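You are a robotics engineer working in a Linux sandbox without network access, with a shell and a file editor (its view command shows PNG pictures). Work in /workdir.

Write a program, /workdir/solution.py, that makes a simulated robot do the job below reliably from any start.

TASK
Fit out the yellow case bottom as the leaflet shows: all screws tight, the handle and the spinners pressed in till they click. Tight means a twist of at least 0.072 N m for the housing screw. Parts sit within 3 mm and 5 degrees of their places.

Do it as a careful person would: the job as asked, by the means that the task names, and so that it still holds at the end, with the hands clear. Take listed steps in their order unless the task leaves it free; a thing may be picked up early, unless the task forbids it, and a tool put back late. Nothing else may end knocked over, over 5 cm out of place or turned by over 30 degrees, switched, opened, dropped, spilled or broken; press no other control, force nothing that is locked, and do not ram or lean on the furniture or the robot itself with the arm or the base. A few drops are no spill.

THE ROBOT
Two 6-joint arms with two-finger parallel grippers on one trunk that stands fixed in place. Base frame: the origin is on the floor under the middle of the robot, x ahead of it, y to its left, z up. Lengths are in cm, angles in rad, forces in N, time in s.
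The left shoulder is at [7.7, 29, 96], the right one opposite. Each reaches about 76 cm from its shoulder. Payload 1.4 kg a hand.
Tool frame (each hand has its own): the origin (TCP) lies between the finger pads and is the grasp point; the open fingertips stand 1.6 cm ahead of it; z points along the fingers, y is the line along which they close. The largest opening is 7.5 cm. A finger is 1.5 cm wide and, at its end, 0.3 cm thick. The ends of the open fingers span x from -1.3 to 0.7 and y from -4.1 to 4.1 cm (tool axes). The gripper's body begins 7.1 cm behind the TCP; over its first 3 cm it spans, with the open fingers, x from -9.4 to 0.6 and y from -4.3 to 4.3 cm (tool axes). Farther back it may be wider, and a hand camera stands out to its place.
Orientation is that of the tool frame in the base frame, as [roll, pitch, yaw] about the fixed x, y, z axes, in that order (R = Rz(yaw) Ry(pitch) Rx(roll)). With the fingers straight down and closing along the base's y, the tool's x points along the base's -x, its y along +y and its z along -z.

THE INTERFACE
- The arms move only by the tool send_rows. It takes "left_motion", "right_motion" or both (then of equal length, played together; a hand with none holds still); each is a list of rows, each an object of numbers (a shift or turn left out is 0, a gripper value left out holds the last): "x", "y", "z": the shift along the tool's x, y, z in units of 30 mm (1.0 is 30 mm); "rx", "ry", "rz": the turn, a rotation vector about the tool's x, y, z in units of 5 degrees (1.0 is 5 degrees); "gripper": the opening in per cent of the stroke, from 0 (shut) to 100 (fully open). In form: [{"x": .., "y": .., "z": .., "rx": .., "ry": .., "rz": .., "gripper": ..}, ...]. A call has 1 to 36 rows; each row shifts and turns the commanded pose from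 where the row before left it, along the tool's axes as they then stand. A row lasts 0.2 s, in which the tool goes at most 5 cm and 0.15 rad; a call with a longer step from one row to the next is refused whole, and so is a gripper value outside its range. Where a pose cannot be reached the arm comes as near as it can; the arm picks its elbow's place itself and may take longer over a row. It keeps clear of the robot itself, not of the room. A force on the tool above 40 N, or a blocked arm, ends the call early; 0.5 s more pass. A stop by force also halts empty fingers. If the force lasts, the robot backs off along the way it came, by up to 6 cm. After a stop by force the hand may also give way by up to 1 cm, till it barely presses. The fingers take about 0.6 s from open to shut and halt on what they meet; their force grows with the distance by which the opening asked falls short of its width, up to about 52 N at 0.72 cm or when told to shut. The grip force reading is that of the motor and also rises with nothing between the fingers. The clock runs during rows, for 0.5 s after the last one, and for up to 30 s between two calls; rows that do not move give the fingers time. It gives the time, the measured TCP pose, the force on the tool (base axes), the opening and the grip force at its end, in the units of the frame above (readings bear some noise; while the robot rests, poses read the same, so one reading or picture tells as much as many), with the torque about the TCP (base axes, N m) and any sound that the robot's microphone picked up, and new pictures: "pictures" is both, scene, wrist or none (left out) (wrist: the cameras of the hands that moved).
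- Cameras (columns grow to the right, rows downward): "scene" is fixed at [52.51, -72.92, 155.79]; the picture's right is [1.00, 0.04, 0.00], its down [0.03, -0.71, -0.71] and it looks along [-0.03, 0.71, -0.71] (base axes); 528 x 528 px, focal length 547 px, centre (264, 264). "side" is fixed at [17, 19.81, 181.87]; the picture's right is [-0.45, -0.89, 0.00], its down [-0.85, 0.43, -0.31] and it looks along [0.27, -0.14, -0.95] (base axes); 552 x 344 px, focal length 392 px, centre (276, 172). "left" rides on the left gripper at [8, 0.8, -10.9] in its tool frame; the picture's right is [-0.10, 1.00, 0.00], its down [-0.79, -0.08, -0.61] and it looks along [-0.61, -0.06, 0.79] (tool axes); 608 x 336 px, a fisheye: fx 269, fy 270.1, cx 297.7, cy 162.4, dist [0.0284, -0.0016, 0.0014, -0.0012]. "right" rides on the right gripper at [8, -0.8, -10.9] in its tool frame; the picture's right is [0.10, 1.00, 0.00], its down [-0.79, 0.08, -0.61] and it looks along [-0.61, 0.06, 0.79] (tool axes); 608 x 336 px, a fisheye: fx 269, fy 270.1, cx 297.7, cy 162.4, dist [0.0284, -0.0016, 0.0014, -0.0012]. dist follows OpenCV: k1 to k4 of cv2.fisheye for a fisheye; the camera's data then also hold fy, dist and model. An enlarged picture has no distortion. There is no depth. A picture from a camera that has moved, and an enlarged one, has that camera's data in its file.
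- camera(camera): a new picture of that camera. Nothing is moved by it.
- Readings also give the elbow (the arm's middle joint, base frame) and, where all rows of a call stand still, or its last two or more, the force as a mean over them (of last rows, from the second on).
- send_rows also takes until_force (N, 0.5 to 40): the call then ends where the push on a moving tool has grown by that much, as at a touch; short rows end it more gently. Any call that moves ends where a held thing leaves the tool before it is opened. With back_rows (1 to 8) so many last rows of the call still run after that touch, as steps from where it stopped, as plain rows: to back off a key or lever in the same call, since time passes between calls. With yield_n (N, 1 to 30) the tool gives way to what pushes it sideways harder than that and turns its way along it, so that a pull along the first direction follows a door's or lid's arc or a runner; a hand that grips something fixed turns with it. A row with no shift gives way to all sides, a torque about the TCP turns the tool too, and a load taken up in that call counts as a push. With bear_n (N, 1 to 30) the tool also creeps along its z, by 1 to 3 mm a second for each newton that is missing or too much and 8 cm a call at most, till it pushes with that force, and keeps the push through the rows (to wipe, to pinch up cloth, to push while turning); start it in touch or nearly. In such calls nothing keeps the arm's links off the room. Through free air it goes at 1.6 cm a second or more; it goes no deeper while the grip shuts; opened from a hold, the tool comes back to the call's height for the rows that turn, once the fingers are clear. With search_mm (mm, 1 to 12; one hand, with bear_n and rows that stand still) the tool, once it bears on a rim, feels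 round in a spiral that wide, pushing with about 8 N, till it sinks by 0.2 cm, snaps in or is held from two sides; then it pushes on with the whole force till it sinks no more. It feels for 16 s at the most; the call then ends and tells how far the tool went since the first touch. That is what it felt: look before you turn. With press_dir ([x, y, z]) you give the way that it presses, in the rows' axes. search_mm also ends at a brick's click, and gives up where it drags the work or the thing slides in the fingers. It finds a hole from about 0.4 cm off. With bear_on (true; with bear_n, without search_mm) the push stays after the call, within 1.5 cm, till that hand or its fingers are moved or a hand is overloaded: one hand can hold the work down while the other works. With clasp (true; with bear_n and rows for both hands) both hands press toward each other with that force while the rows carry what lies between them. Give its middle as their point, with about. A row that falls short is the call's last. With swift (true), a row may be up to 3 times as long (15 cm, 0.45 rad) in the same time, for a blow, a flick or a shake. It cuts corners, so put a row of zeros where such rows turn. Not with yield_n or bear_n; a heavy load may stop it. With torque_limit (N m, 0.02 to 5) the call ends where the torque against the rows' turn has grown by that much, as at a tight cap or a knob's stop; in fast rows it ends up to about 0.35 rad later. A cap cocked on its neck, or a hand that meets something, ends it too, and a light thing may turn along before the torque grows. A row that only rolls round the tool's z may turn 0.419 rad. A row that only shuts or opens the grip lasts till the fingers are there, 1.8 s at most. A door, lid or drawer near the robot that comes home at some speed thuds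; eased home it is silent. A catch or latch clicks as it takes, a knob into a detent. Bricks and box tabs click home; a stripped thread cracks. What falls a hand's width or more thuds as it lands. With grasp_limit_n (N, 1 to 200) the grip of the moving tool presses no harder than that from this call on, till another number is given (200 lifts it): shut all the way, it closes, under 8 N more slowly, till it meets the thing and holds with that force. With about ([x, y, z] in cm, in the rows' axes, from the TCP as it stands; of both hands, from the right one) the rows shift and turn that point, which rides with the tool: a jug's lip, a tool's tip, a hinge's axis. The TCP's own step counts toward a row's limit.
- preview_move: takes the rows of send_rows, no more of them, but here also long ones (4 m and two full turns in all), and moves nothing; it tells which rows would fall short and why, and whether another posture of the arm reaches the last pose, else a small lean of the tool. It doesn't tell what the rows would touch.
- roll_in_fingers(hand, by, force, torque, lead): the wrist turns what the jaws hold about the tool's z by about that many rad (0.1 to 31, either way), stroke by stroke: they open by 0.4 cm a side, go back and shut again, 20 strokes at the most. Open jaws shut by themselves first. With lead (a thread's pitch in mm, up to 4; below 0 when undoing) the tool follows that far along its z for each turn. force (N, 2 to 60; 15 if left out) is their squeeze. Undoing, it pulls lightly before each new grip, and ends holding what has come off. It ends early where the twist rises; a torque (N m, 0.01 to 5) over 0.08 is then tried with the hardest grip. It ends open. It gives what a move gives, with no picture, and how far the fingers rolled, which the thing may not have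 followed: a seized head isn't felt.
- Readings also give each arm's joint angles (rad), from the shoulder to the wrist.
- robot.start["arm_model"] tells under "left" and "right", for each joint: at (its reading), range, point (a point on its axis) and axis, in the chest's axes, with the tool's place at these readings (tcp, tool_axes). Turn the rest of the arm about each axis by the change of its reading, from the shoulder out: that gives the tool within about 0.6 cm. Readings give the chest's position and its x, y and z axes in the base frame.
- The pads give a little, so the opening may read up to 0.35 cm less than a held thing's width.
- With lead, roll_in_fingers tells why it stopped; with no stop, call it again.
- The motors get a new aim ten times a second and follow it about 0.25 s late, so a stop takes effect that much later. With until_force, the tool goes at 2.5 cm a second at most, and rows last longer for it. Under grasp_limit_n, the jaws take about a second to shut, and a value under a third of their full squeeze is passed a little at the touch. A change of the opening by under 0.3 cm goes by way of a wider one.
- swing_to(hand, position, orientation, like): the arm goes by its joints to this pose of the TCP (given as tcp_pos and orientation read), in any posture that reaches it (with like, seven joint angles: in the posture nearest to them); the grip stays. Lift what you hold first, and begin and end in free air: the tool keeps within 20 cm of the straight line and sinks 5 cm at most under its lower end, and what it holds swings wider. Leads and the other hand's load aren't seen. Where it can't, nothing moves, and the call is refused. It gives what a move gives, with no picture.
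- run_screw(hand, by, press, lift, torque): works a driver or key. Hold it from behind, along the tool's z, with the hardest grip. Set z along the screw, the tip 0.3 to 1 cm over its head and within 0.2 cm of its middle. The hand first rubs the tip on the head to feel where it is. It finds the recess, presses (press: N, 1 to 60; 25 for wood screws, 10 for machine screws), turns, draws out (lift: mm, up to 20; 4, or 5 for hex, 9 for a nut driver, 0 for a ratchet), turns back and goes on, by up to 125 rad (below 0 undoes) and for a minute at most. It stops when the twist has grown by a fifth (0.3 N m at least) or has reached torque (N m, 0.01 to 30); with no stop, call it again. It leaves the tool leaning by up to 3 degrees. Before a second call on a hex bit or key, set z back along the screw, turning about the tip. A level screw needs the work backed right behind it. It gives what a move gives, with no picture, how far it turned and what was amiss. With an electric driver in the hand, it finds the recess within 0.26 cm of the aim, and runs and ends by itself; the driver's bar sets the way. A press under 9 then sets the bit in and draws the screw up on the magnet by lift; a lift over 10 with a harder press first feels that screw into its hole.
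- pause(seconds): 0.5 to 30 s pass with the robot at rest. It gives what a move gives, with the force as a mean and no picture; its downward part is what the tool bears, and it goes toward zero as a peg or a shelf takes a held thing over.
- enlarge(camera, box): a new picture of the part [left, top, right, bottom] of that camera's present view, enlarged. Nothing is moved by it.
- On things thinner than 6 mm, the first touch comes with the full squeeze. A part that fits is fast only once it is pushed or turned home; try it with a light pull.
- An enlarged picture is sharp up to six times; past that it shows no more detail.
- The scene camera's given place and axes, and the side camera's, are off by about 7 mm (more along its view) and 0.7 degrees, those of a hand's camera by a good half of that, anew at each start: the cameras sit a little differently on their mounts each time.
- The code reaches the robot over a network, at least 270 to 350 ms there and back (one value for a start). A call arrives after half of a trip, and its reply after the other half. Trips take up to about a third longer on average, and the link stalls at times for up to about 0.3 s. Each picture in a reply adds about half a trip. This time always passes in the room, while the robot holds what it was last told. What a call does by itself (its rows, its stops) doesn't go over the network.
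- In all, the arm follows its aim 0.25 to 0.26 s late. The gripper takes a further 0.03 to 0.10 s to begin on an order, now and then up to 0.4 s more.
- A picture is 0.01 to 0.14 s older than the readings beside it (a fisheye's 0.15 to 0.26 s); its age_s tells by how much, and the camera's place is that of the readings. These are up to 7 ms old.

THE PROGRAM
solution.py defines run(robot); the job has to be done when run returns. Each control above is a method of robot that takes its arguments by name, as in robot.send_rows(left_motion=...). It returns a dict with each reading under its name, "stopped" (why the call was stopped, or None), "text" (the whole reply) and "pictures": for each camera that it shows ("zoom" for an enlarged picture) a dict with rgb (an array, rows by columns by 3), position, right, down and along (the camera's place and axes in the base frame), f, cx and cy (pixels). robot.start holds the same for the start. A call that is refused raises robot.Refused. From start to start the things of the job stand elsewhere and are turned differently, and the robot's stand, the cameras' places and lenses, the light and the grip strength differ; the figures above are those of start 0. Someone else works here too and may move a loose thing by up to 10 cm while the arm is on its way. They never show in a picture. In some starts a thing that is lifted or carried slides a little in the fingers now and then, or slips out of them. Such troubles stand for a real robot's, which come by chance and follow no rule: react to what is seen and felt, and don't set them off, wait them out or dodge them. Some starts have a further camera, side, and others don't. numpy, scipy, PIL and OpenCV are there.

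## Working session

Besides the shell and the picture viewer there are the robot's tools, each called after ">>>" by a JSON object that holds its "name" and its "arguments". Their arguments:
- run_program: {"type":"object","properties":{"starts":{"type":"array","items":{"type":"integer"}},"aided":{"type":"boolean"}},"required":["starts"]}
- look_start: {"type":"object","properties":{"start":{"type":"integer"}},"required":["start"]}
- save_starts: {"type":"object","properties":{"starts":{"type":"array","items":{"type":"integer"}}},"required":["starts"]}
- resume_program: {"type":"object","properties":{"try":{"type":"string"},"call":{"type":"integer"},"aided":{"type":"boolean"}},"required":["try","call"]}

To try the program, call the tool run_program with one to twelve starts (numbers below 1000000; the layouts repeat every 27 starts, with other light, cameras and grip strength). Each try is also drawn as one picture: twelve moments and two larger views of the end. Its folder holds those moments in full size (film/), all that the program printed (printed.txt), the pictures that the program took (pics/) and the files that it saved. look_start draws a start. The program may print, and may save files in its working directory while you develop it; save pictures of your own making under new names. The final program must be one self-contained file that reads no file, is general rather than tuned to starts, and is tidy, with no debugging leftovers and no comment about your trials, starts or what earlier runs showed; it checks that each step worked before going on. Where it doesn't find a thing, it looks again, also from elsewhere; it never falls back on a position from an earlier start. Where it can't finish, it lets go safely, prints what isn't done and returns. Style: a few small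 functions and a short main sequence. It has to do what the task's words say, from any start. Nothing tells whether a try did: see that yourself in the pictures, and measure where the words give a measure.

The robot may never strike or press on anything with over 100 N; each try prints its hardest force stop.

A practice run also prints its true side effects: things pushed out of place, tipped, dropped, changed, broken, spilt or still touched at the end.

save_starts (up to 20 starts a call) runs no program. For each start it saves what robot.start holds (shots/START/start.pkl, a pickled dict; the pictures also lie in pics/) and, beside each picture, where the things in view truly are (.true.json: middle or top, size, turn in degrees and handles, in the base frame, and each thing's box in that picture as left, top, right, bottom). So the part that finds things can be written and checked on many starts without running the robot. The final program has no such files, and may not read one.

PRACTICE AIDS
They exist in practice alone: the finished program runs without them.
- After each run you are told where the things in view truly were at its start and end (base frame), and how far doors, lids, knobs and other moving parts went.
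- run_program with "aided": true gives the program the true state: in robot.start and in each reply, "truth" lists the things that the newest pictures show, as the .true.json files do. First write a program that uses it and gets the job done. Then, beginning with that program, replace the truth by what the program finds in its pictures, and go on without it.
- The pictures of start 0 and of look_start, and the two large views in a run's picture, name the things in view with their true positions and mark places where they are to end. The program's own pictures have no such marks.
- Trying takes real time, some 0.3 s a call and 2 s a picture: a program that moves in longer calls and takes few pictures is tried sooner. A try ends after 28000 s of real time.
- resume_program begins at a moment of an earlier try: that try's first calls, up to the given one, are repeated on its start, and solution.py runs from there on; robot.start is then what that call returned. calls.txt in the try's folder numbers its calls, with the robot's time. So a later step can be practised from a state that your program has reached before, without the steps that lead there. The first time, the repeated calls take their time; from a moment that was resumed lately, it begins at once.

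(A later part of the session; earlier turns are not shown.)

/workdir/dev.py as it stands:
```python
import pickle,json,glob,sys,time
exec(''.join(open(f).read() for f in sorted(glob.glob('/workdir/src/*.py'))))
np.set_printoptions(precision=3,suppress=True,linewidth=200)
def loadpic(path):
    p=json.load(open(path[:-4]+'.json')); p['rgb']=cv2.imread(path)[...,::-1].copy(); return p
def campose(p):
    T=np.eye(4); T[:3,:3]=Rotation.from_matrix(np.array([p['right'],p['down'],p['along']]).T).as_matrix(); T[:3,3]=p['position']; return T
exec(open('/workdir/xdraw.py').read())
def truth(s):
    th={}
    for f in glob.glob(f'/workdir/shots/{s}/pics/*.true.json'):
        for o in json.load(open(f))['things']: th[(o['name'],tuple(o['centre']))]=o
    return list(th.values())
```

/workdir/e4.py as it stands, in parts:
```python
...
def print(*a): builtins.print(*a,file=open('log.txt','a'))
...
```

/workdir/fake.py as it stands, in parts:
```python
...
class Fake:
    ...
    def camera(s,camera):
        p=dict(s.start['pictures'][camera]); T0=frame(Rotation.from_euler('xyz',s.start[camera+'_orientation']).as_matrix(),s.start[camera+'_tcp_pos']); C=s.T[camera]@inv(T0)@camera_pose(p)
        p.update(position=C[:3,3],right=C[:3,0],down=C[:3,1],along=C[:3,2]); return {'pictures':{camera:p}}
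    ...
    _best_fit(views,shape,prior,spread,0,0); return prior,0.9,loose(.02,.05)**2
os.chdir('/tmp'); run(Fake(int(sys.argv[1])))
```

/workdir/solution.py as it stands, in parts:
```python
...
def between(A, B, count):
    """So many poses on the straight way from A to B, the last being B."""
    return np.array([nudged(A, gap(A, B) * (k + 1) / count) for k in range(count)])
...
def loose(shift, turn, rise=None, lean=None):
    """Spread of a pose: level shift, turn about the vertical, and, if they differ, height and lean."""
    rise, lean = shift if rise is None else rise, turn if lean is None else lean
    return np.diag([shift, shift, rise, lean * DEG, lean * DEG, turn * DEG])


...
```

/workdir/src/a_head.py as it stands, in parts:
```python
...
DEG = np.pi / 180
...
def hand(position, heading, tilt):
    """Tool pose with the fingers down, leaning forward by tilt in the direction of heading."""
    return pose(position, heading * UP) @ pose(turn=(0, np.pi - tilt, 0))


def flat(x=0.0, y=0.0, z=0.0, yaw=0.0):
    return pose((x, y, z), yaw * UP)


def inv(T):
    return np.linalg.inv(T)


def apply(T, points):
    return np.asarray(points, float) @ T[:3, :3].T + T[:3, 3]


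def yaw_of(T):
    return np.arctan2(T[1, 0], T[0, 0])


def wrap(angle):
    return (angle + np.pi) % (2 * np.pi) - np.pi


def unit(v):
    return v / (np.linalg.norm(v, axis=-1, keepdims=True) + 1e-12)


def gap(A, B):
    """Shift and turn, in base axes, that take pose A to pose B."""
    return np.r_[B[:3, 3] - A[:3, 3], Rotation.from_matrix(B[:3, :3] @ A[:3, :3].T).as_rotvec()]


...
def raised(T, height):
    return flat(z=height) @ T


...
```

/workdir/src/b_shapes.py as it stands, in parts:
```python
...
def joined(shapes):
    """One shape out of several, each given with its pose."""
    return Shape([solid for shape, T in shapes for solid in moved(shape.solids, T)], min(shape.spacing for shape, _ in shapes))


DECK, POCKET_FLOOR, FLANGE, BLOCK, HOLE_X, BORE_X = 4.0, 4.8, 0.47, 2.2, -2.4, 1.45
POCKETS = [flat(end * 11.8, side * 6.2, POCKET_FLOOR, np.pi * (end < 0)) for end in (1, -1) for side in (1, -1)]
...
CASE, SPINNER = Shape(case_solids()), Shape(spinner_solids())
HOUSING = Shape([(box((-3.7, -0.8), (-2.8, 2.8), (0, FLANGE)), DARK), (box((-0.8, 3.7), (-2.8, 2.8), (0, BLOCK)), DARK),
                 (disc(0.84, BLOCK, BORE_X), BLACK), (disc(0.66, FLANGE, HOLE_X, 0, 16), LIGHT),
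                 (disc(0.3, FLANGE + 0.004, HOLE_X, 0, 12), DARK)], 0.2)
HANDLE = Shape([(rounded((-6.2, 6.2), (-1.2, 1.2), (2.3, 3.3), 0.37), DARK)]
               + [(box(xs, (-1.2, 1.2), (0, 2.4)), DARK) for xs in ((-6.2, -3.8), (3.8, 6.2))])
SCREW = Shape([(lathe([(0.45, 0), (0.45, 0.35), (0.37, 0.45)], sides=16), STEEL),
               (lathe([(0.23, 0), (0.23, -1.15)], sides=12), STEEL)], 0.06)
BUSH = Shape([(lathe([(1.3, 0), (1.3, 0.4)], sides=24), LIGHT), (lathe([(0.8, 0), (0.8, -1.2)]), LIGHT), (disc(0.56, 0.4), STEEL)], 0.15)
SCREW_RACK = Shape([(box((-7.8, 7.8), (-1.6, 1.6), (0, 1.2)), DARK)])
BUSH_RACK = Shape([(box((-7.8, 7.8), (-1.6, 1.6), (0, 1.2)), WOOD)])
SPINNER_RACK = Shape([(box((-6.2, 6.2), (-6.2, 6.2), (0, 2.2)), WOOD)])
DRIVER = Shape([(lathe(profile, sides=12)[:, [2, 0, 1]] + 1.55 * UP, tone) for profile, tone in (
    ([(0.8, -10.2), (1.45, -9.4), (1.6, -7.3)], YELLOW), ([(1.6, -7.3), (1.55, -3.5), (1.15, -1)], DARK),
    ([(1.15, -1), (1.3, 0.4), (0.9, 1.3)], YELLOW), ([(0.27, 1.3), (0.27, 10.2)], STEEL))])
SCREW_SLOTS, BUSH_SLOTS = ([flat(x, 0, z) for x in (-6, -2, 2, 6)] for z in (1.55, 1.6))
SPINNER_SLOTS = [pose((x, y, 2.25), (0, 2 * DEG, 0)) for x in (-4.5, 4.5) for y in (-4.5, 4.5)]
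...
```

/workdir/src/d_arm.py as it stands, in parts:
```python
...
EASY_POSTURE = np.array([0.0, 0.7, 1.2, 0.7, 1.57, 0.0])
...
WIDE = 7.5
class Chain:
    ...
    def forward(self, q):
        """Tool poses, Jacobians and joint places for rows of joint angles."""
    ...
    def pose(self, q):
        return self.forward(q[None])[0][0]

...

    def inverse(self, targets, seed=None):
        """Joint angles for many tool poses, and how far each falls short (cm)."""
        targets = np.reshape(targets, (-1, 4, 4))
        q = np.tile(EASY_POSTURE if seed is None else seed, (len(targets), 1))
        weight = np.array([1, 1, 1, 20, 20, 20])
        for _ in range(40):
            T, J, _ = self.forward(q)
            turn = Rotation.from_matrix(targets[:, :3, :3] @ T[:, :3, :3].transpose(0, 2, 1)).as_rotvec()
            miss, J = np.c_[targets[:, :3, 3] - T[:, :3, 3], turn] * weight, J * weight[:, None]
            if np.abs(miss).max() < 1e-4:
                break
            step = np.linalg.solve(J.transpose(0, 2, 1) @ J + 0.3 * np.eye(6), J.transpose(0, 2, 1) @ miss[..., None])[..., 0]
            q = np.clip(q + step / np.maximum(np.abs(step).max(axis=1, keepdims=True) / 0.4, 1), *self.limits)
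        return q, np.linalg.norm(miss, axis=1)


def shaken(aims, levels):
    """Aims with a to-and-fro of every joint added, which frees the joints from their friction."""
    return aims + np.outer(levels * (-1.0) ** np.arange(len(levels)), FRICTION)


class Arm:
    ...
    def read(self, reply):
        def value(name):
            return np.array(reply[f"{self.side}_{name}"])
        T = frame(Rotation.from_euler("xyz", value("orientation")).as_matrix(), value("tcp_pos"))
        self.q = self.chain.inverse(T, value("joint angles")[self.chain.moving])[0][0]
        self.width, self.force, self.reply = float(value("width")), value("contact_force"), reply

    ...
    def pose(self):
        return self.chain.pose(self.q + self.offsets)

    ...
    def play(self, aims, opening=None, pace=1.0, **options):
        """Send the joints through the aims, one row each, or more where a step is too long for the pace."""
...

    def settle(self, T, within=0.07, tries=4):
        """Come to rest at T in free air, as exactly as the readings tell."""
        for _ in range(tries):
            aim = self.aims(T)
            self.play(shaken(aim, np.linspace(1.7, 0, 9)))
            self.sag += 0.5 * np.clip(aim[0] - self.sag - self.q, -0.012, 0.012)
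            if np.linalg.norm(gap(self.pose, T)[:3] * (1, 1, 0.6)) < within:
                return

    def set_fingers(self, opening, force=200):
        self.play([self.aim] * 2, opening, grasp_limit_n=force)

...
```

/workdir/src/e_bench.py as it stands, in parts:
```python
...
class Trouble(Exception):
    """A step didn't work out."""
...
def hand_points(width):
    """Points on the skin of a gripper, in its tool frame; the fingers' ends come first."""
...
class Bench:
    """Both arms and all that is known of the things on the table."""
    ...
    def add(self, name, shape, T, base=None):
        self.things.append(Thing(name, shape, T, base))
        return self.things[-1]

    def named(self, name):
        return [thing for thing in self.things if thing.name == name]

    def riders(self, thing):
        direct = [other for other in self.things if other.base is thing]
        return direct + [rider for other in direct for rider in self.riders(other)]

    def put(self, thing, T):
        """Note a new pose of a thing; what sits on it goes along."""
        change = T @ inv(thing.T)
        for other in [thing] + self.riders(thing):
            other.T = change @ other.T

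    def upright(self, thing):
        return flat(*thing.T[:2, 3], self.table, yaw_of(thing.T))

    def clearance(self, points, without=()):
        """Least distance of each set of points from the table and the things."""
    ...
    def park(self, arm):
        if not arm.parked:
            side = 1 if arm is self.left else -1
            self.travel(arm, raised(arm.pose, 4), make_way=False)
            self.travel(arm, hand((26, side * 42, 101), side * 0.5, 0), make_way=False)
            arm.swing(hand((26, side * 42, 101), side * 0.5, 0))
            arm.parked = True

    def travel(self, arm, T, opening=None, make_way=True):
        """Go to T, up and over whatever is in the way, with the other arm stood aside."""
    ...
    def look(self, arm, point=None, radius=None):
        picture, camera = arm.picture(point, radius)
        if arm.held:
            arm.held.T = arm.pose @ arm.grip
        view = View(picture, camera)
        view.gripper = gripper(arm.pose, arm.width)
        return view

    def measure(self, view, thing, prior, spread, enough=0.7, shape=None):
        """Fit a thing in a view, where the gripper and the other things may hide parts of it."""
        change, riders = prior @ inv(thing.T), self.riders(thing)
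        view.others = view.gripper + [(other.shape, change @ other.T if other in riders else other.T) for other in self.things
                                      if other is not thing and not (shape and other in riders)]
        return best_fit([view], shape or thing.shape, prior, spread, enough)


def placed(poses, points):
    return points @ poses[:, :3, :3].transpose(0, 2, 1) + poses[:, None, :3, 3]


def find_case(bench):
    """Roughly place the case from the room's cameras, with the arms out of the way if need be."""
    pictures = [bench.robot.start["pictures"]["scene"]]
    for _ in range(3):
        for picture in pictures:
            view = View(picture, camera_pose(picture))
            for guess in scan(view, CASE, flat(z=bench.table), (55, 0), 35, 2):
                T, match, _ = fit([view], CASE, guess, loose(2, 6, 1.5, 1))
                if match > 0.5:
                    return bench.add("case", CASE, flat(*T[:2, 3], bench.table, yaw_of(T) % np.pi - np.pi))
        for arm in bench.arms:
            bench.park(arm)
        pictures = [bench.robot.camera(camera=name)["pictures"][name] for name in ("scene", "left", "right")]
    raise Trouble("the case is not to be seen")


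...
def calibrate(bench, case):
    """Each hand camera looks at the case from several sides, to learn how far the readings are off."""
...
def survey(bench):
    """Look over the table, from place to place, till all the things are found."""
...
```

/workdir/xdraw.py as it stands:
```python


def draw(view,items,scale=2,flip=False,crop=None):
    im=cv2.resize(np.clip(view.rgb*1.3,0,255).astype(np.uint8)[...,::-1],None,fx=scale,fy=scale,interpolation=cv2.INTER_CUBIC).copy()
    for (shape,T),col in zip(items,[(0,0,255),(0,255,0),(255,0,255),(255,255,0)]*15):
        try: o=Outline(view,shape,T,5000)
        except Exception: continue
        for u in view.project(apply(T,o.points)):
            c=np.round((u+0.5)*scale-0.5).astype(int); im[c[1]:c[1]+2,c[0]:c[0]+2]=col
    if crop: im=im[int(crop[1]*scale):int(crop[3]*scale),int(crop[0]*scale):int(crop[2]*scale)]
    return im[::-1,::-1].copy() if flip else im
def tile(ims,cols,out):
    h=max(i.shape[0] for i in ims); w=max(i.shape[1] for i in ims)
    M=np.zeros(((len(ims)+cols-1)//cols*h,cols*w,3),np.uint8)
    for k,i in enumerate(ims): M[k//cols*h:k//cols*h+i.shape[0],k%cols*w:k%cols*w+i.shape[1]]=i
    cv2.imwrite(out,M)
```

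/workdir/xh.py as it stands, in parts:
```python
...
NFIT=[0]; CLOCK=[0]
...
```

```bash
cd /workdir && cat > src/f_plan.py <<'EOF'


# ---------------------------------------------------------------- planning how a part gets to its place

class Hold:
    """A way to hold a part: where the pads meet it, how far the fingers reach below that, their heading and gap."""

    def __init__(self, point, drop, heading, width, cost=0.0):
        self.point, self.drop, self.heading, self.width, self.cost = np.array(point), drop, heading * DEG, width, cost
        self.opening = min(WIDE, width + 1.5)

    def tool(self, tilt):
        """The tool's pose in the part's axes."""
        back = self.drop * np.tan(tilt)
        ahead = (min(self.drop / np.tan(tilt + 1e-6), 1.2 / np.cos(tilt) - back) - back) / 2
        return flat(*self.point, self.heading) @ hand((-ahead, 0, -self.drop), 0, tilt) @ pose((-0.6, 0, -1.6))


class Spot:
    """A place for a part: its pose in the axes of the thing that bears it, and how deep it goes in there."""

    def __init__(self, base, local, depth=0.0):
        self.base, self.local, self.depth = base, local, depth

    @property
    def T(self):
        return self.local if self.base is None else self.base.T @ self.local


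HOLDS = {"housing": [Hold((BORE_X, 0, 1.6), 0.75, k, 4.5) for k in (-90, 90)] + [Hold((1.2, 0, 1.5), 0.7, k, 5.6, 0.2) for k in (0, 180)],
         "handle": [Hold((x, 0, 2.8), 1.0, 0, 2.4, -0.1 * x) for x in (0, -1.5, -3)],
         "screw": [Hold((0, 0, 0.2), 0.35, 0, 0.9)],
         "bush": [Hold((0, 0, 0.2), 0.4, 0, 2.6)],
         "spinner": [Hold((1.6, 0, 3.6), 2.0, k, 5.0) for k in (-90, 90)] + [Hold((1.0, 0, 3.8), 1.5, k, 4.3) for k in (0, 180)]}
LIKE_TURNS = {"housing": 1, "handle": 2, "screw": 24, "bush": 24, "spinner": 1}
TILTS = np.arange(0, 56, 2.5) * DEG


def strain(bench, arm, poses, opening, without):
    """How awkward each tool pose is for an arm; infinite where it is out of reach or too near anything."""
    (q, short), (_, short_above) = arm.chain.inverse(poses), arm.chain.inverse(raised(poses, 3))
    margin = np.minimum(q - arm.chain.limits[0], arm.chain.limits[1] - q).min(axis=1)
    ok, costs = (short + short_above < 0.02) & (margin > 0.12) & (q[:, 2] > 0.35), np.full(len(poses), np.inf)
    if ok.any():
        ends, body = (bench.clearance(placed(poses[ok], points), without) for points in hand_points(opening))
        outward = poses[ok, :2, 3] - arm.chain.points[0][:2]
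        askew = 1 - np.sum(unit(outward) * np.c_[poses[ok, 1, 1], -poses[ok, 0, 1]], axis=1)
        cost = (np.arccos(-poses[ok, 2, 2]) / 0.9) ** 4 + 0.06 / (q[ok, 2] - 0.25) + 0.03 / margin[ok] + 0.1 * askew
        costs[ok] = np.where((ends > 0.02) & (body > 0.6), cost + 0.3 * (ends < 0.1) + 0.3 / np.maximum(body, 0.1) ** 2, np.inf)
    return costs


def reaches(bench, name, T, without):
    """For each arm, hold and tilt: the least strain of having a part at T, and the tool pose that gives it."""
    turns = [T @ flat(yaw=2 * np.pi * k / LIKE_TURNS[name]) for k in range(LIKE_TURNS[name])]
    table = {}
    for hold in HOLDS[name]:
        poses = np.array([turn @ tool for tool in map(hold.tool, TILTS) for turn in turns])
        for arm in bench.arms:
            costs = strain(bench, arm, poses, hold.opening, without).reshape(len(TILTS), -1) + hold.cost
            table.update({(arm, hold, k): (row.min(), turns[row.argmin()]) for k, row in enumerate(costs) if row.min() < np.inf})
    return table


def hop_cost(start, end):
    """The cheapest way to carry a part between two poses in one grasp, given their tables of reaches."""
    return min(((1 + start[way][0] + end[way][0], way) for way in start if way in end), key=lambda pair: pair[0], default=(np.inf, None))


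def plan(bench, parts, goal, stands):
    """The first hop of the cheapest way for one of the parts to the goal: part, arm, hold, tilt, spot, and both poses."""
    name, spots = parts[0].name, [goal] + stands
    tables = [reaches(bench, name, spot.T, [part for part in parts if part.base is spot.base is not None
                                            and np.linalg.norm(gap(part.T, spot.T)[:3]) < 1.5]) for spot in spots]
    links = np.array([[hop_cost(start, end)[0] for end in tables] for start in tables])
    onward = np.r_[0, np.full(len(stands), np.inf)]
    for _ in range(4):
        onward = np.minimum(onward, (links + onward).min(axis=1))
    best = (np.inf,)
    for part in parts:
        start = reaches(bench, name, part.T, [part])
        for spot, table, rest in zip(spots, tables, onward):
            cost, way = hop_cost(start, table)
            if cost + rest < best[0]:
                best = (cost + rest, part, way, start[way][1], spot, table[way][1])
    if best[0] == np.inf:
        raise Trouble(f"no way to bring a {name} to its place")
    _, part, (arm, hold, k), start, spot, end = best
    bench.turn_alike(part, start)
    log('plan', name, part.T[:3, 3], '->', end[:3, 3], 'goal' if spot is goal else 'stand', arm.side, 'tilt', TILTS[k] / DEG,  #L
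        'headings', wrap(yaw_of(start) + hold.heading) / DEG, wrap(yaw_of(end) + hold.heading) / DEG, 'cost %.2f' % best[0])  #L
    return part, arm, hold, TILTS[k], spot, inv(spot.T) @ end
EOF
python3 - <<'EOF'
s=open('src/e_bench.py').read()
s=s.replace('''    def upright(self''','''    def turn_alike(self, thing, T):
        thing.T = T

    def upright(self''')
open('src/e_bench.py','w').write(s)
EOF
cat > t19.py <<'EOF'
# plan the whole job on the true layouts
exec(open('dev.py').read())
def log(*a): print(*[('%.0f'%x if isinstance(x,float) else np.round(x) if isinstance(x,np.ndarray) else x) for x in a])
def true_bench(s):
    class R: start=pickle.load(open(f'shots/{s}/start.pkl','rb'))
    b=Bench(R); th=truth(s); get=lambda n:[o for o in th if o['name']==n]
    P=lambda o,y=None:flat(*o['centre'][:2],74,(o['yaw'] if y is None else y)*DEG)
    c=get('case bottom')[0]; case=b.add('case',CASE,P(c,c['yaw']%180-180))
    for o in get('wheel housing'): b.add('housing',HOUSING,P(o))
    b.add('handle',HANDLE,P(get('grab handle')[0]) if get('grab handle') else flat(40,28,74,-1.6))
    for o in get('cross screwdriver'): b.add('screwdriver',DRIVER,P(o))
    bs=np.array([o['centre'] for o in get('swivel bush')]); bs=bs[np.argsort(-bs[:,1])]; d=bs[-1]-bs[0]
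    r=b.add('bush rack',BUSH_RACK,flat(*bs.mean(0)[:2],74,np.arctan2(d[1],d[0])))
    for T in BUSH_SLOTS: b.add('bush',BUSH,r.T@T,r)
    sc=get('screw rack') or get('housing screw'); r=b.add('screw rack',SCREW_RACK,flat(*(np.mean([o['centre'] for o in sc],axis=0)[:2] if sc else (38,-30)),74,-1.57))
    for T in SCREW_SLOTS: b.add('screw',SCREW,r.T@T,r)
    sp=get('twin spinner'); r=b.add('spinner rack',SPINNER_RACK,flat(*np.mean([o['centre'] for o in sp],axis=0)[:2],74,sp[0]['yaw']*DEG)@flat(-1.35))
    for T in SPINNER_SLOTS: b.add('spinner',SPINNER,r.T@T,r)
    return b,case
def free(b,name,spots,shape):
    return [s for s in spots if b.clearance(apply(raised(s.T,.2),shape.points[::5])[None],[s.base])[0]>0.1]
def bring(b,parts,goal,stands):
    for hop in range(5):
        part,arm,hold,tilt,spot,turn=plan(b,parts,goal,stands(parts))
        part.T,part.base=spot.T@turn,spot.base; N[0]+=1
        if spot is goal: return part
    raise Trouble('loop')
if __name__=='__main__':
  for s in map(int,sys.argv[1:]):
    print('START',s); b,case=true_bench(s); t=time.time(); N=[0]
    order=[POCKETS[k] for k in (2,3,0,1)]
    try:
        parts=b.named('housing'); H=[]
        def stands(parts):
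            sp=[Spot(case,flat(0,y,DECK,a*DEG)) for y in (-5.5,) for a in range(0,360,30)]
            sp+=[Spot(None,flat(x,y,74,a*DEG)) for x,y in((58,36),(50,30),(58,26)) for a in (-90,90)]
            return sp
        for P in order:
            H.append(bring(b,parts,Spot(case,P,.4),stands)); parts.remove(H[-1])
        for name,local,depth in (('screw',flat(HOLE_X,0,1.15),.47),('handle',None,0),('bush',flat(BORE_X,0,BLOCK),1.2),('spinner',flat(BORE_X,0,BLOCK+.4),1.8)):
            parts=b.named(name)
            if name=='handle':
                bring(b,parts,Spot(case,flat(z=DECK),.9),lambda p:[Spot(case,flat(0,-5.5,DECK))]); continue
            for k,h in enumerate(H):
                def stands(parts):
                    if name=='bush': return [Spot(case,flat(x,-6,DECK+1.2)) for x in(-3,3)]
                    return [Spot(o,local@flat(yaw=a*DEG),depth) for o in H[k:] for a in (range(0,360,30) if name=='spinner' else [0])]
                parts.remove(bring(b,parts,Spot(h,local,depth),stands))
    except Trouble as e: print('TROUBLE',e)
    print('hops',N,'time',time.time()-t)
EOF
python3 t19.py 0 7
```

```text
START 0
plan housing [49. 40. 74.] -> [61. 15. 79.] goal left tilt 25 headings -7 -2 cost 1.34
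plan housing [66. 38. 74.] -> [49. 15. 79.] goal left tilt 32 headings -16 -2 cost 1.63
plan housing [51. 29. 74.] -> [49.  3. 78.] stand left tilt 18 headings -5 -2 cost 2.75
plan housing [49.  3. 78.] -> [60. -9. 79.] goal right tilt 28 headings -2 -2 cost 1.47
plan housing [61. 26. 74.] -> [48. -8. 79.] goal left tilt 28 headings 4 -2 cost 2.18
plan screw [ 38. -26.  76.] -> [61. 12. 80.] goal left tilt 38 headings -60 -62 cost 2.06
plan screw [ 38. -38.  76.] -> [49. 13. 80.] goal right tilt 30 headings 0 58 cost 1.59
plan screw [ 38. -34.  76.] -> [60. -6. 80.] goal right tilt 30 headings 0 58 cost 1.67
plan screw [ 38. -30.  76.] -> [48. -6. 80.] goal right tilt 15 headings 0 58 cost 1.25
plan handle [40. 28. 74.] -> [55.  3. 78.] goal left tilt 30 headings -92 -92 cost 1.75
TROUBLE no way to bring a bush to its place
hops [10] time 67.97687721252441
START 7
plan housing [52. 40. 74.] -> [64. 15. 79.] goal left tilt 28 headings 2 -4 cost 1.44
plan housing [54. 28. 74.] -> [51. 16. 79.] goal left tilt 7 headings 84 -94 cost 1.85
plan housing [64. 31. 74.] -> [51.  4. 78.] stand left tilt 25 headings 7 -4 cost 2.99
plan housing [51.  4. 78.] -> [62. -8. 79.] goal right tilt 30 headings -4 -4 cost 1.58
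TROUBLE no way to bring a housing to its place
hops [4] time 42.2374210357666
```

```bash
cd /workdir && python3 - <<'EOF'
s=open('src/d_arm.py').read()
old=s[s.index('    def inverse(self'):s.index('def shaken')]
new='''    def inverse(self, targets, seed=EASY_POSTURE, rounds=40):
        """Joint angles for many tool poses, and how far each falls short (cm)."""
        targets, weight = np.reshape(targets, (-1, 4, 4)), np.array([1, 1, 1, 20, 20, 20])
        q, short = np.tile(seed, (len(targets), 1)), np.ones(len(targets))
        for _ in range(rounds):
            busy = np.flatnonzero(short > 1e-4)
            if len(busy):
                T, J, _ = self.forward(q[busy])
                turn = Rotation.from_matrix(targets[busy, :3, :3] @ T[:, :3, :3].transpose(0, 2, 1)).as_rotvec()
                miss, Jt = np.c_[targets[busy, :3, 3] - T[:, :3, 3], turn] * weight, J.transpose(0, 2, 1) * weight
                step = np.linalg.solve(Jt @ Jt.transpose(0, 2, 1) + 0.3 * np.eye(6), Jt @ miss[..., None])[..., 0]
                q[busy] = np.clip(q[busy] + step / np.maximum(np.abs(step).max(axis=1, keepdims=True) / 0.4, 1), *self.limits)
                short[busy] = np.linalg.norm(miss, axis=1)
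        return q, short


'''
s=s.replace(old,new); open('src/d_arm.py','w').write(s)
s=open('src/f_plan.py').read()
old=s[s.index('def strain'):s.index('def reaches')]
new='''def strain(bench, arm, poses, opening, without):
    """How awkward each tool pose is for an arm; infinite where it is out of reach or too near anything."""
    outward = poses[:, :2, 3] - arm.chain.points[0][:2]
    askew = 1 - np.sum(unit(outward) * np.c_[poses[:, 1, 1], -poses[:, 0, 1]], axis=1)
    wrist = np.linalg.norm(outward - 17 * poses[:, :2, 2], axis=1)
    costs, index = np.full(len(poses), np.inf), np.flatnonzero((askew < 1.4) & (wrist < 60))
    q, short = arm.chain.inverse(poses[index], rounds=12)
    margin = np.minimum(q - arm.chain.limits[0], arm.chain.limits[1] - q).min(axis=1)
    ok = (short < 0.02) & (margin > 0.12) & (q[:, 2] > 0.3)
    if ok.any():
        index = index[ok]
        ends, body = (bench.clearance(placed(poses[index], points), without) for points in hand_points(opening))
        cost = (np.arccos(-poses[index, 2, 2]) / 0.9) ** 4 + 0.1 / (q[ok, 2] - 0.25) + 0.03 / margin[ok] + 0.1 * askew[index]
        costs[index] = np.where((ends > 0.02) & (body > 0.4), cost + 0.3 * (ends < 0.1) + 0.3 / np.maximum(body, 0.1) ** 2, np.inf)
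    return costs


'''
s=s.replace(old,new)
s=s.replace('''[Hold((BORE_X, 0, 1.6), 0.75, k, 4.5) for k in (-90, 90)] + [Hold((1.2, 0, 1.5), 0.7, k, 5.6, 0.2) for k in (0, 180)],''',
'''[Hold((BORE_X, 0, 1.6), 0.75, k * 90, 4.5) for k in (-1, 1)] + [Hold((1.2, 0, 1.5), 0.7, k, 5.6, 0.3) for k in (0, 180)]
         + [Hold((BORE_X, -k * 1.7, 1.8), 0.6, k * 90, 4.5, 0.4) for k in (-1, 1)],''')
s=s.replace("Hold((0, 0, 0.2), 0.4, 0, 2.6)","Hold((0, 0, 0.25), 0.2, 0, 2.6)").replace('"screw": 24, "bush": 24','"screw": 18, "bush": 18').replace("np.arange(0, 56, 2.5)","np.arange(0, 58, 3)")
open('src/f_plan.py','w').write(s)
EOF
cat > t20.py <<'EOF'
import sys; A=sys.argv[1:]; __name__='x'
exec(open('t19.py').read())
for s in range(17):
    b,case=true_bench(s)
    for h in b.named('housing'):
        if h.T[0,3]>66:
            t=reaches(b,'housing',h.T,b.named('housing')); best=min(t,key=lambda w:t[w][0],default=None)
            print(s,h.T[:2,3],'%.0f'%(yaw_of(h.T)/DEG),'d %.1f'%np.linalg.norm(h.T[:2,3]-b.left.chain.points[0][:2]),best and ('%.2f'%t[best][0],HOLDS['housing'].index(best[1]),TILTS[best[2]]/DEG))
EOF
python3 t20.py; python3 t19.py 0
```

```text
0 [66.4 37.5] 74 d 60.8 ('0.47', 0, np.float64(36.0))
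1 [71.5 34.3] 77 d 65.6 ('0.88', 0, np.float64(45.0))
2 [75.4 35.3] 61 d 69.6 None
3 [74.8 30. ] 100 d 68.8 ('1.23', 0, np.float64(48.0))
4 [68.6 37.4] 113 d 63.0 ('0.49', 0, np.float64(36.0))
5 [72.3 29.7] 96 d 66.3 ('0.79', 0, np.float64(42.0))
7 [76.6 33.6] 126 d 70.7 None
8 [76.2 28.8] 114 d 70.2 ('1.81', 4, np.float64(51.0))
10 [75.  29.4] 111 d 69.0 ('1.44', 0, np.float64(51.0))
11 [67.1 37. ] 80 d 61.5 ('0.47', 0, np.float64(36.0))
12 [71.5 28.7] -102 d 65.5 ('0.70', 1, np.float64(42.0))
12 [70.9 39.1] 115 d 65.5 ('0.72', 0, np.float64(42.0))
13 [67.1 28.6] -89 d 61.1 ('0.39', 1, np.float64(33.0))
13 [68.3 37.8] 92 d 62.8 ('0.49', 0, np.float64(36.0))
14 [68.5 41.7] 70 d 63.6 ('0.84', 0, np.float64(42.0))
15 [68.6 41.1] 115 d 63.5 ('0.53', 0, np.float64(36.0))
16 [69.1 41.2] 54 d 64.1 ('1.79', 2, np.float64(51.0))
START 0
plan housing [49. 40. 74.] -> [61. 15. 79.] goal left tilt 24 headings -7 -2 cost 1.44
plan housing [66. 38. 74.] -> [49. 15. 79.] goal left tilt 33 headings -16 -2 cost 1.76
plan housing [51. 29. 74.] -> [49.  3. 78.] stand left tilt 18 headings -5 -2 cost 2.95
plan housing [49.  3. 78.] -> [60. -9. 79.] goal right tilt 27 headings -2 -2 cost 1.59
plan housing [61. 26. 74.] -> [48. -8. 79.] goal left tilt 27 headings 4 -2 cost 2.35
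plan screw [ 38. -26.  76.] -> [61. 12. 80.] goal left tilt 39 headings -50 -72 cost 2.33
plan screw [ 38. -30.  76.] -> [49. 13. 80.] goal right tilt 33 headings -10 68 cost 1.75
plan screw [ 38. -34.  76.] -> [60. -6. 80.] goal right tilt 30 headings -10 48 cost 1.98
plan screw [ 38. -38.  76.] -> [48. -6. 80.] goal right tilt 15 headings -10 68 cost 1.32
plan handle [40. 28. 74.] -> [55.  3. 78.] goal left tilt 30 headings -92 -92 cost 1.88
plan bush [ 46. -20.  76.] -> [61. 16. 81.] goal left tilt 39 headings -47 -12 cost 2.43
plan bush [ 46. -24.  76.] -> [49. 17. 81.] goal right tilt 39 headings -7 48 cost 2.33
plan bush [ 47. -28.  76.] -> [ 60. -10.  81.] goal right tilt 27 headings -27 28 cost 1.83
plan bush [ 47. -32.  76.] -> [ 48. -10.  81.] goal right tilt 21 headings 13 28 cost 1.66
plan spinner [ 55. -29.  76.] -> [ 48. -10.  81.] stand right tilt 12 headings -31 118 cost 3.26
plan spinner [ 48. -10.  81.] -> [61. 16. 81.] goal left tilt 30 headings -62 -2 cost 1.67
plan spinner [ 60. -21.  76.] -> [ 48. -10.  81.] stand right tilt 21 headings 59 -32 cost 3.14
plan spinner [ 48. -10.  81.] -> [49. 17. 81.] goal left tilt 27 headings -32 -92 cost 1.59
plan spinner [ 63. -34.  76.] -> [ 60. -10.  81.] goal right tilt 30 headings -31 -2 cost 1.73
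plan spinner [ 67. -26.  76.] -> [ 48. -10.  81.] goal right tilt 33 headings -31 -2 cost 1.79
hops [20] time 25.708144187927246<string>:874: RuntimeWarning: invalid value encountered in arccos
```

```bash
cd /workdir && sed -i 's/np.arccos(-poses\[index, 2, 2\])/np.arccos(-0.999999 * poses[index, 2, 2])/' src/f_plan.py && python3 - <<'EOF'
s=open('src/d_arm.py').read()
old=s[s.index('    def settle(self'):s.index('    def set_fingers')]
new='''    def glide(self, T, step=0.5, fade=7):
        """Go straight to T, shaking the joints so that they don't trail."""
        count = int(np.linalg.norm(gap(self.pose, T)[:3]) / step) + 1
        aims = self.aims(np.array([*between(self.pose, T, count)] + [T] * fade))
        self.play(shaken(aims, np.r_[[1.6] * count, np.linspace(1.6, 0, fade)]))
        log('    glide', gap(T, self.pose) * [1, 1, 1, 57, 57, 57], 'sag', self.sag * 1000, 'F', self.force)  #L
        return aims[-1]

    def settle(self, T, within=0.08, tries=4):
        """Come to rest at T in free air, as exactly as the readings tell."""
        for _ in range(tries):
            aim = self.glide(T)
            self.sag = self.sag + 0.4 * np.clip(aim - self.sag - self.q, -0.012, 0.012)
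            if np.linalg.norm(gap(self.pose, T)[:3] * (1, 1, 0.6)) < within:
                return

    def bear(self, T, forces, at, level=1.3, **options):
        """Stay at T and push with one force after the other, shaking the joints."""
        aims = self.aims(np.array([T] * len(forces)), forces, at)
        self.play(shaken(aims, level * np.minimum(1, np.arange(len(aims))[::-1] / 3)), **options)
        log('    bear', forces[-1], gap(T, self.pose) * [1, 1, 1, 57, 57, 57], 'F', self.force, 'w', self.width)  #L

'''
s=s.replace(old,new); open('src/d_arm.py','w').write(s)
s=open('src/e_bench.py').read()
s=s.replace('''    def riders(self''','''    def bearers(self, thing):
        """The thing and all that it sits on, the lowest first."""
        return self.bearers(thing.base) + [thing] if thing else []

    def riders(self''')
open('src/e_bench.py','w').write(s)
EOF
cat > src/g_act.py <<'EOF'


# ---------------------------------------------------------------- picking and placing

SQUEEZE = {"housing": 40, "handle": 40, "screw": 30, "bush": 25, "spinner": 40}


def sight(bench, arm, thing, point):
    """Measure afresh where a thing is, and all that it sits on, in a picture round a point."""
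    root, *upper = bench.bearers(thing)
    view = bench.look(arm, point, 7)
    whole = joined([(other.shape, inv(root.T) @ other.T) for other in [root] + bench.riders(root)]) if "rack" in root.name else None
    T, match, _ = bench.measure(view, root, bench.upright(root), loose(0.5, 2, 0.3, 0.4), 0.6, whole)
    if match < 0.45:
        raise Trouble(f"the {root.name} isn't where it was")
    bench.put(root, T)
    for other in upper:
        close = bench.look(arm, point, 2.5) if other.name in ("screw", "bush") else view
        T, match, _ = bench.measure(close, other, other.T, loose(0.12, 1.5, 0.03, 0.3), 0.5)
        if match > 0.4:
            bench.put(other, T)
    return view


def sight_held(bench, arm, view=None):
    """Measure how the held part lies between the pads."""
    part = arm.held
    view = view or bench.look(arm, arm.pose[:3, 3], max(2.5, np.ptp(part.shape.points, axis=0).max() * 0.8))
    spread = np.kron(np.eye(2), arm.pose[:3, :3]) @ np.diag([0.15, 0.08, 0.15, 0.7 * DEG, 2.5 * DEG, 0.7 * DEG])
    T, match, _ = bench.measure(view, part, arm.pose @ arm.grip, spread, 0.6)
    log('    held', part.name, 'change in tool', gap(arm.grip, inv(arm.pose) @ T) * [1, 1, 1, 57, 57, 57], 'w', arm.width)  #L
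    if match > 0.4:
        part.T, arm.grip = T, inv(arm.pose) @ T


def pick(bench, arm, part, hold, tilt):
    grasp = hold.tool(tilt)
    bench.travel(arm, raised(part.T @ grasp, 3.5), hold.opening)
    sight(bench, arm, part, apply(part.T, hold.point))
    arm.settle(raised(part.T @ grasp, 1), 0.25, 2)
    arm.settle(part.T @ grasp, 0.1, 3)
    arm.set_fingers(0, SQUEEZE[part.name])
    log('   closed', arm.width, gap(part.T @ grasp, arm.pose) * [1, 1, 1, 57, 57, 57], arm.reply[arm.side + '_grip_force'])  #L
    if abs(arm.width - hold.width) > 0.45:
        arm.set_fingers(hold.opening)
        raise Trouble(f"the {part.name} isn't between the fingers")
    sight(bench, arm, part, apply(part.T, hold.point))
    arm.held, arm.grip, part.base = part, inv(arm.pose) @ part.T, None
    log('   grip vs plan (tool axes)', gap(inv(grasp), arm.grip) * [1, 1, 1, 57, 57, 57])  #L
    arm.glide(raised(arm.pose, 2.5), fade=2)
    sight_held(bench, arm)


def hover(bench, arm, spot, turn):
    """Bring the held part just over a spot; gives the tool pose that would seat it."""
    def seat():
        return spot.T @ turn @ inv(arm.grip)
    bench.travel(arm, raised(seat(), spot.depth + 2))
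    for height in (0.5, 0.3):
        if spot.base:
            sight(bench, arm, spot.base, spot.T[:3, 3])
        sight_held(bench, arm)
        arm.settle(raised(seat(), spot.depth + height), 0.3 * height)
    return seat()


def release(bench, arm, spot, opening):
    arm.bear(arm.pose, [(0, 0, 0)] * 3, None, 0.8)
    arm.held.T, arm.held.base, arm.held = arm.pose @ arm.grip, spot.base, None
    arm.set_fingers(opening)
    arm.glide(raised(arm.pose, 2.5), fade=2)
EOF
cat >> xh.py <<'EOF'
class Counted:
    def __init__(s,robot,n=0): s.r,s.n=robot,n; s.start=robot.start; s.Refused=robot.Refused
    def __getattr__(s,name):
        def call(*a,**k):
            s.n+=1; return getattr(s.r,name)(*a,**k)
        return call
SHAPES={k:v for k,v in globals().items() if isinstance(v,Shape)}
def checkpoint(bench,tag,**extra):
    th=bench.things; ix=lambda t:None if t is None else th.index(t)
    d=dict(table=bench.table,things=[(t.name,[k for k,v in SHAPES.items() if v is t.shape][0],t.T,ix(t.base),{k:v for k,v in t.__dict__.items() if k not in('name','shape','T','base')}) for t in th],
           arms=[({k:v for k,v in a.__dict__.items() if k not in('robot','held','reply','chain','fisheye')},ix(a.held)) for a in bench.arms],n=bench.robot.n,extra=extra,nfit=NFIT[0],
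           start={k:(v if k!='pictures' else {c:{**p,'rgb':np.zeros((1,1,3),np.uint8),'shape':p['rgb'].shape} for c,p in v.items()}) for k,v in START[0].items() if k not in('text','truth')})
    pickle.dump(d,open(f'ck_{tag}.pkl','wb')); log('CHECKPOINT',tag,'call',bench.robot.n,'t',CLOCK[0])
START=[None]
def begin(robot):
    if 'CK' not in globals():
        START[0]=robot.start; return Bench(Counted(robot))
    import base64,zlib; d=pickle.loads(zlib.decompress(base64.b64decode(CK))); r=Counted(robot,d['n']); START[0]=r.start=d['start']
    for p in r.start['pictures'].values(): p['rgb']=np.zeros(p['shape'],np.uint8)
    r.start['text']=''; b=Bench(r); b.table=d['table']; NFIT[0]=d['nfit']
    for name,sh,T,base,rest in d['things']: b.add(name,SHAPES[sh],T).__dict__.update(rest)
    for t,row in zip(b.things,d['things']): t.base=None if row[3] is None else b.things[row[3]]
    for a,(dd,h) in zip(b.arms,d['arms']): a.__dict__.update(dd); a.held=None if h is None else b.things[h]
    return b
def tell_truth(bench,names):
    r=bench.robot.camera(camera='scene')
    for o in r.get('truth',[]):
        if any(n in o['name'] for n in names): log('   TRUTH',o['name'],o['centre'],o['yaw'],o['tilt'],o['foot_top_z'])
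EOF
cat > mk.sh <<'EOF'
#!/bin/bash
# ./mk.sh eN.py [checkpoint.pkl]
cd /workdir; cat src/*.py xdraw.py xh.py $1 > solution.py
if [ -n "$2" ]; then python3 -c "
import base64,zlib,pickle,sys
b=open('$2','rb').read(); print('resume at call',pickle.loads(b)['n'],file=sys.stderr); print('CK=%r'%base64.b64encode(zlib.compress(b)))" >> solution.py; fi
python3 -m py_compile solution.py
EOF
cat > e8.py <<'EOF'
def run(robot):
    bench=begin(robot); case=find_case(bench); calibrate(bench,case); survey(bench); checkpoint(bench,'survey')
    parts=bench.named('housing')
    for k in (2,3):
        goal=Spot(case,POCKETS[k],.4)
        part,arm,hold,tilt,spot,turn=plan(bench,parts,goal,[])
        pick(bench,arm,part,hold,tilt); seat=hover(bench,arm,spot,turn); checkpoint(bench,f'hover{k}')
        arm.glide(raised(seat,.15)); log('rel seat',gap(seat,arm.pose)*[1,1,1,57,57,57])
        T=raised(seat,arm.pose[2,3]-seat[2,3]); arm.bear(T,[(0,0,-3)]*6,spot.T[:3,3]); log('rel seat',gap(seat,arm.pose)*[1,1,1,57,57,57])
        arm.bear(seat,[(0,0,-6)]*6,spot.T[:3,3])
        arm.bear(seat,[(3*np.cos(a),3*np.sin(a),-6) for a in np.arange(12)*np.pi/4]+[(0,0,-6)]*3,spot.T[:3,3])
        sight(bench,arm,case,spot.T[:3,3]); sight_held(bench,arm); log('seen in pocket',gap(spot.T,part.T)*[1,1,1,57,57,57])
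        release(bench,arm,spot,hold.opening); sight(bench,arm,part,spot.T[:3,3]); log('seen in pocket',gap(spot.T,part.T)*[1,1,1,57,57,57])
        parts.remove(part); checkpoint(bench,f'housing{k}')
    bench.park(bench.left)
EOF
./mk.sh e8.py; sed -i 's/^os.chdir/_sf=Arm.set_fingers\ndef sf(self,o,f=200):\n    _sf(self,o,f); self.robot.r.r[self.side+"_width"]=self.width=o or 4.5\nArm.set_fingers=sf\nimport sys as _s; _a=_s.argv; _s.argv=["x"]; _n=__name__; __name__="x"; _t=open("\/workdir\/t19.py").read(); exec(_t[_t.index("def true_bench"):_t.index("def free")]); _d=open("\/workdir\/dev.py").read(); exec("import glob,json\\n"+_d[_d.index("def truth"):]); _s.argv=_a\ndef survey(b): b.things+=true_bench(int(sys.argv[1]))[0].things[1:]\nos.chdir/' fake.py; rm -f /tmp/log.txt; python3 fake.py 0 | tail -40; tail -20 /tmp/log.txt
```

```text
rows right 4 [ 27.01 -45.21 102.09] z 100.1..102.1 tilt 1
rows right 7 [ 26. -42. 101.] z 101.0..101.9 tilt 0
swing right [ 26. -42. 101.]
rows right 3 [ 26. -42. 101.] z 101.0..101.0 tilt 0
swing left [46.41 10.42 96.71]
rows left 3 [46.41 10.42 96.71] z 96.7..96.7 tilt 10
rows left 7 [48.79 11.27 88.73] z 88.7..95.2 tilt 5
rows left 11 [54.75 14.93 88.08] z 88.1..88.7 tilt 15
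rows left 8 [47.81  6.26 85.91] z 85.9..87.7 tilt 35
rows left 10 [50.52 13.1  86.21] z 85.7..86.2 tilt 20
rows left 11 [47.36  0.08 87.64] z 86.3..87.6 tilt 20
rows left 4 [47.36  0.08 91.64] z 89.6..91.6 tilt 20
rows left 17 [ 26.  42. 101.] z 92.7..101.0 tilt nan
swing left [ 26.  42. 101.]
rows left 3 [ 26.  42. 101.] z 101.0..101.0 tilt 0
swing right [45.02 -5.76 95.81]
rows right 3 [45.02 -5.76 95.81] z 95.8..95.8 tilt 15
rows right 7 [48.42 -7.54 88.72] z 88.7..94.5 tilt 5
rows right 12 [52.13 -4.81 87.62] z 87.6..88.6 tilt 20
rows right 9 [48.12 -0.53 85.87] z 85.9..87.3 tilt 35
rows right 10 [50.44 -6.6  86.19] z 85.7..86.2 tilt 20
rows right 12 [47.03  5.74 87.11] z 86.2..87.1 tilt 25/workdir/fake.py:19: RuntimeWarning: invalid value encountered in arccos
  print('rows',h,len(zs),s.T[h][:3,3],'z %.1f..%.1f'%(min(zs),max(zs)),'tilt %.0f'%(np.arccos(-s.T[h][2,2])/DEG)); return s.out(h)
Traceback (most recent call last):
  File "/workdir/fake.py", line 33, in <module>
    os.chdir('/tmp'); run(Fake(int(sys.argv[1])))
                      ~~~^^^^^^^^^^^^^^^^^^^^^^^^
  File "<string>", line 1079, in run
  File "/workdir/fake.py", line 32, in survey
    def survey(b): b.things+=true_bench(int(sys.argv[1]))[0].things[1:]
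                             ~~~~~~~~~~^^^^^^^^^^^^^^^^^^
  File "<string>", line 2, in true_bench
  File "<string>", line 2, in R
FileNotFoundError: [Errno 2] No such file or directory: 'shots/0/start.pkl'
tail: cannot open '/tmp/log.txt' for reading: No such file or directory
```

```bash
cd /workdir && sed -i "s#open(f'shots/#open(f'/workdir/shots/#" t19.py && python3 fake.py 0 2>&1 | tail -5; tail -12 /tmp/log.txt
```

```text
rows left 8 [46.2  17.7  81.36] z 78.8..81.8 tilt 27
rows left 4 [46.2  17.7  85.36] z 83.3..85.4 tilt 27
rows left 13 [ 26.  42. 101.] z 86.7..101.0 tilt 0
swing left [ 26.  42. 101.]
rows left 3 [ 26.  42. 101.] z 101.0..101.0 tilt 0
    glide [-0.  0. -0. -0. -0. -0.] sag [-0.  0. -0.  0. -0. -0.] F [0.5 0.1 0.2]
rel seat [-0.    0.    0.15 -0.   -0.   -0.  ]
    bear (0, 0, -3) [-1.3   0.45 -1.27  1.12  3.13 -0.14] F [0.5 0.1 0.2] w 4.5
rel seat [-1.3   0.45 -1.12  1.12  3.13 -0.14]
    bear (0, 0, -6) [-2.65  0.91 -2.46  2.22  6.27 -0.27] F [0.5 0.1 0.2] w 4.5
    bear (0, 0, -6) [-2.65  0.91 -2.46  2.22  6.27 -0.27] F [0.5 0.1 0.2] w 4.5
    held housing change in tool [ 0.  0.  0. -0. -0. -0.] w 4.5
seen in pocket [-2.94  1.01 -2.56  2.22  6.27 -0.27]
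    bear (0, 0, 0) [ 0. -0.  0.  0.  0. -0.] F [0.5 0.1 0.2] w 4.5
    glide [ 0. -0.  0. -0. -0. -0.] sag [-0.  0. -0.  0. -0. -0.] F [0.5 0.1 0.2]
seen in pocket [-2.94  1.01 -2.56  2.22  6.27 -0.27]
CHECKPOINT housing3 call 88 t 0.0
```

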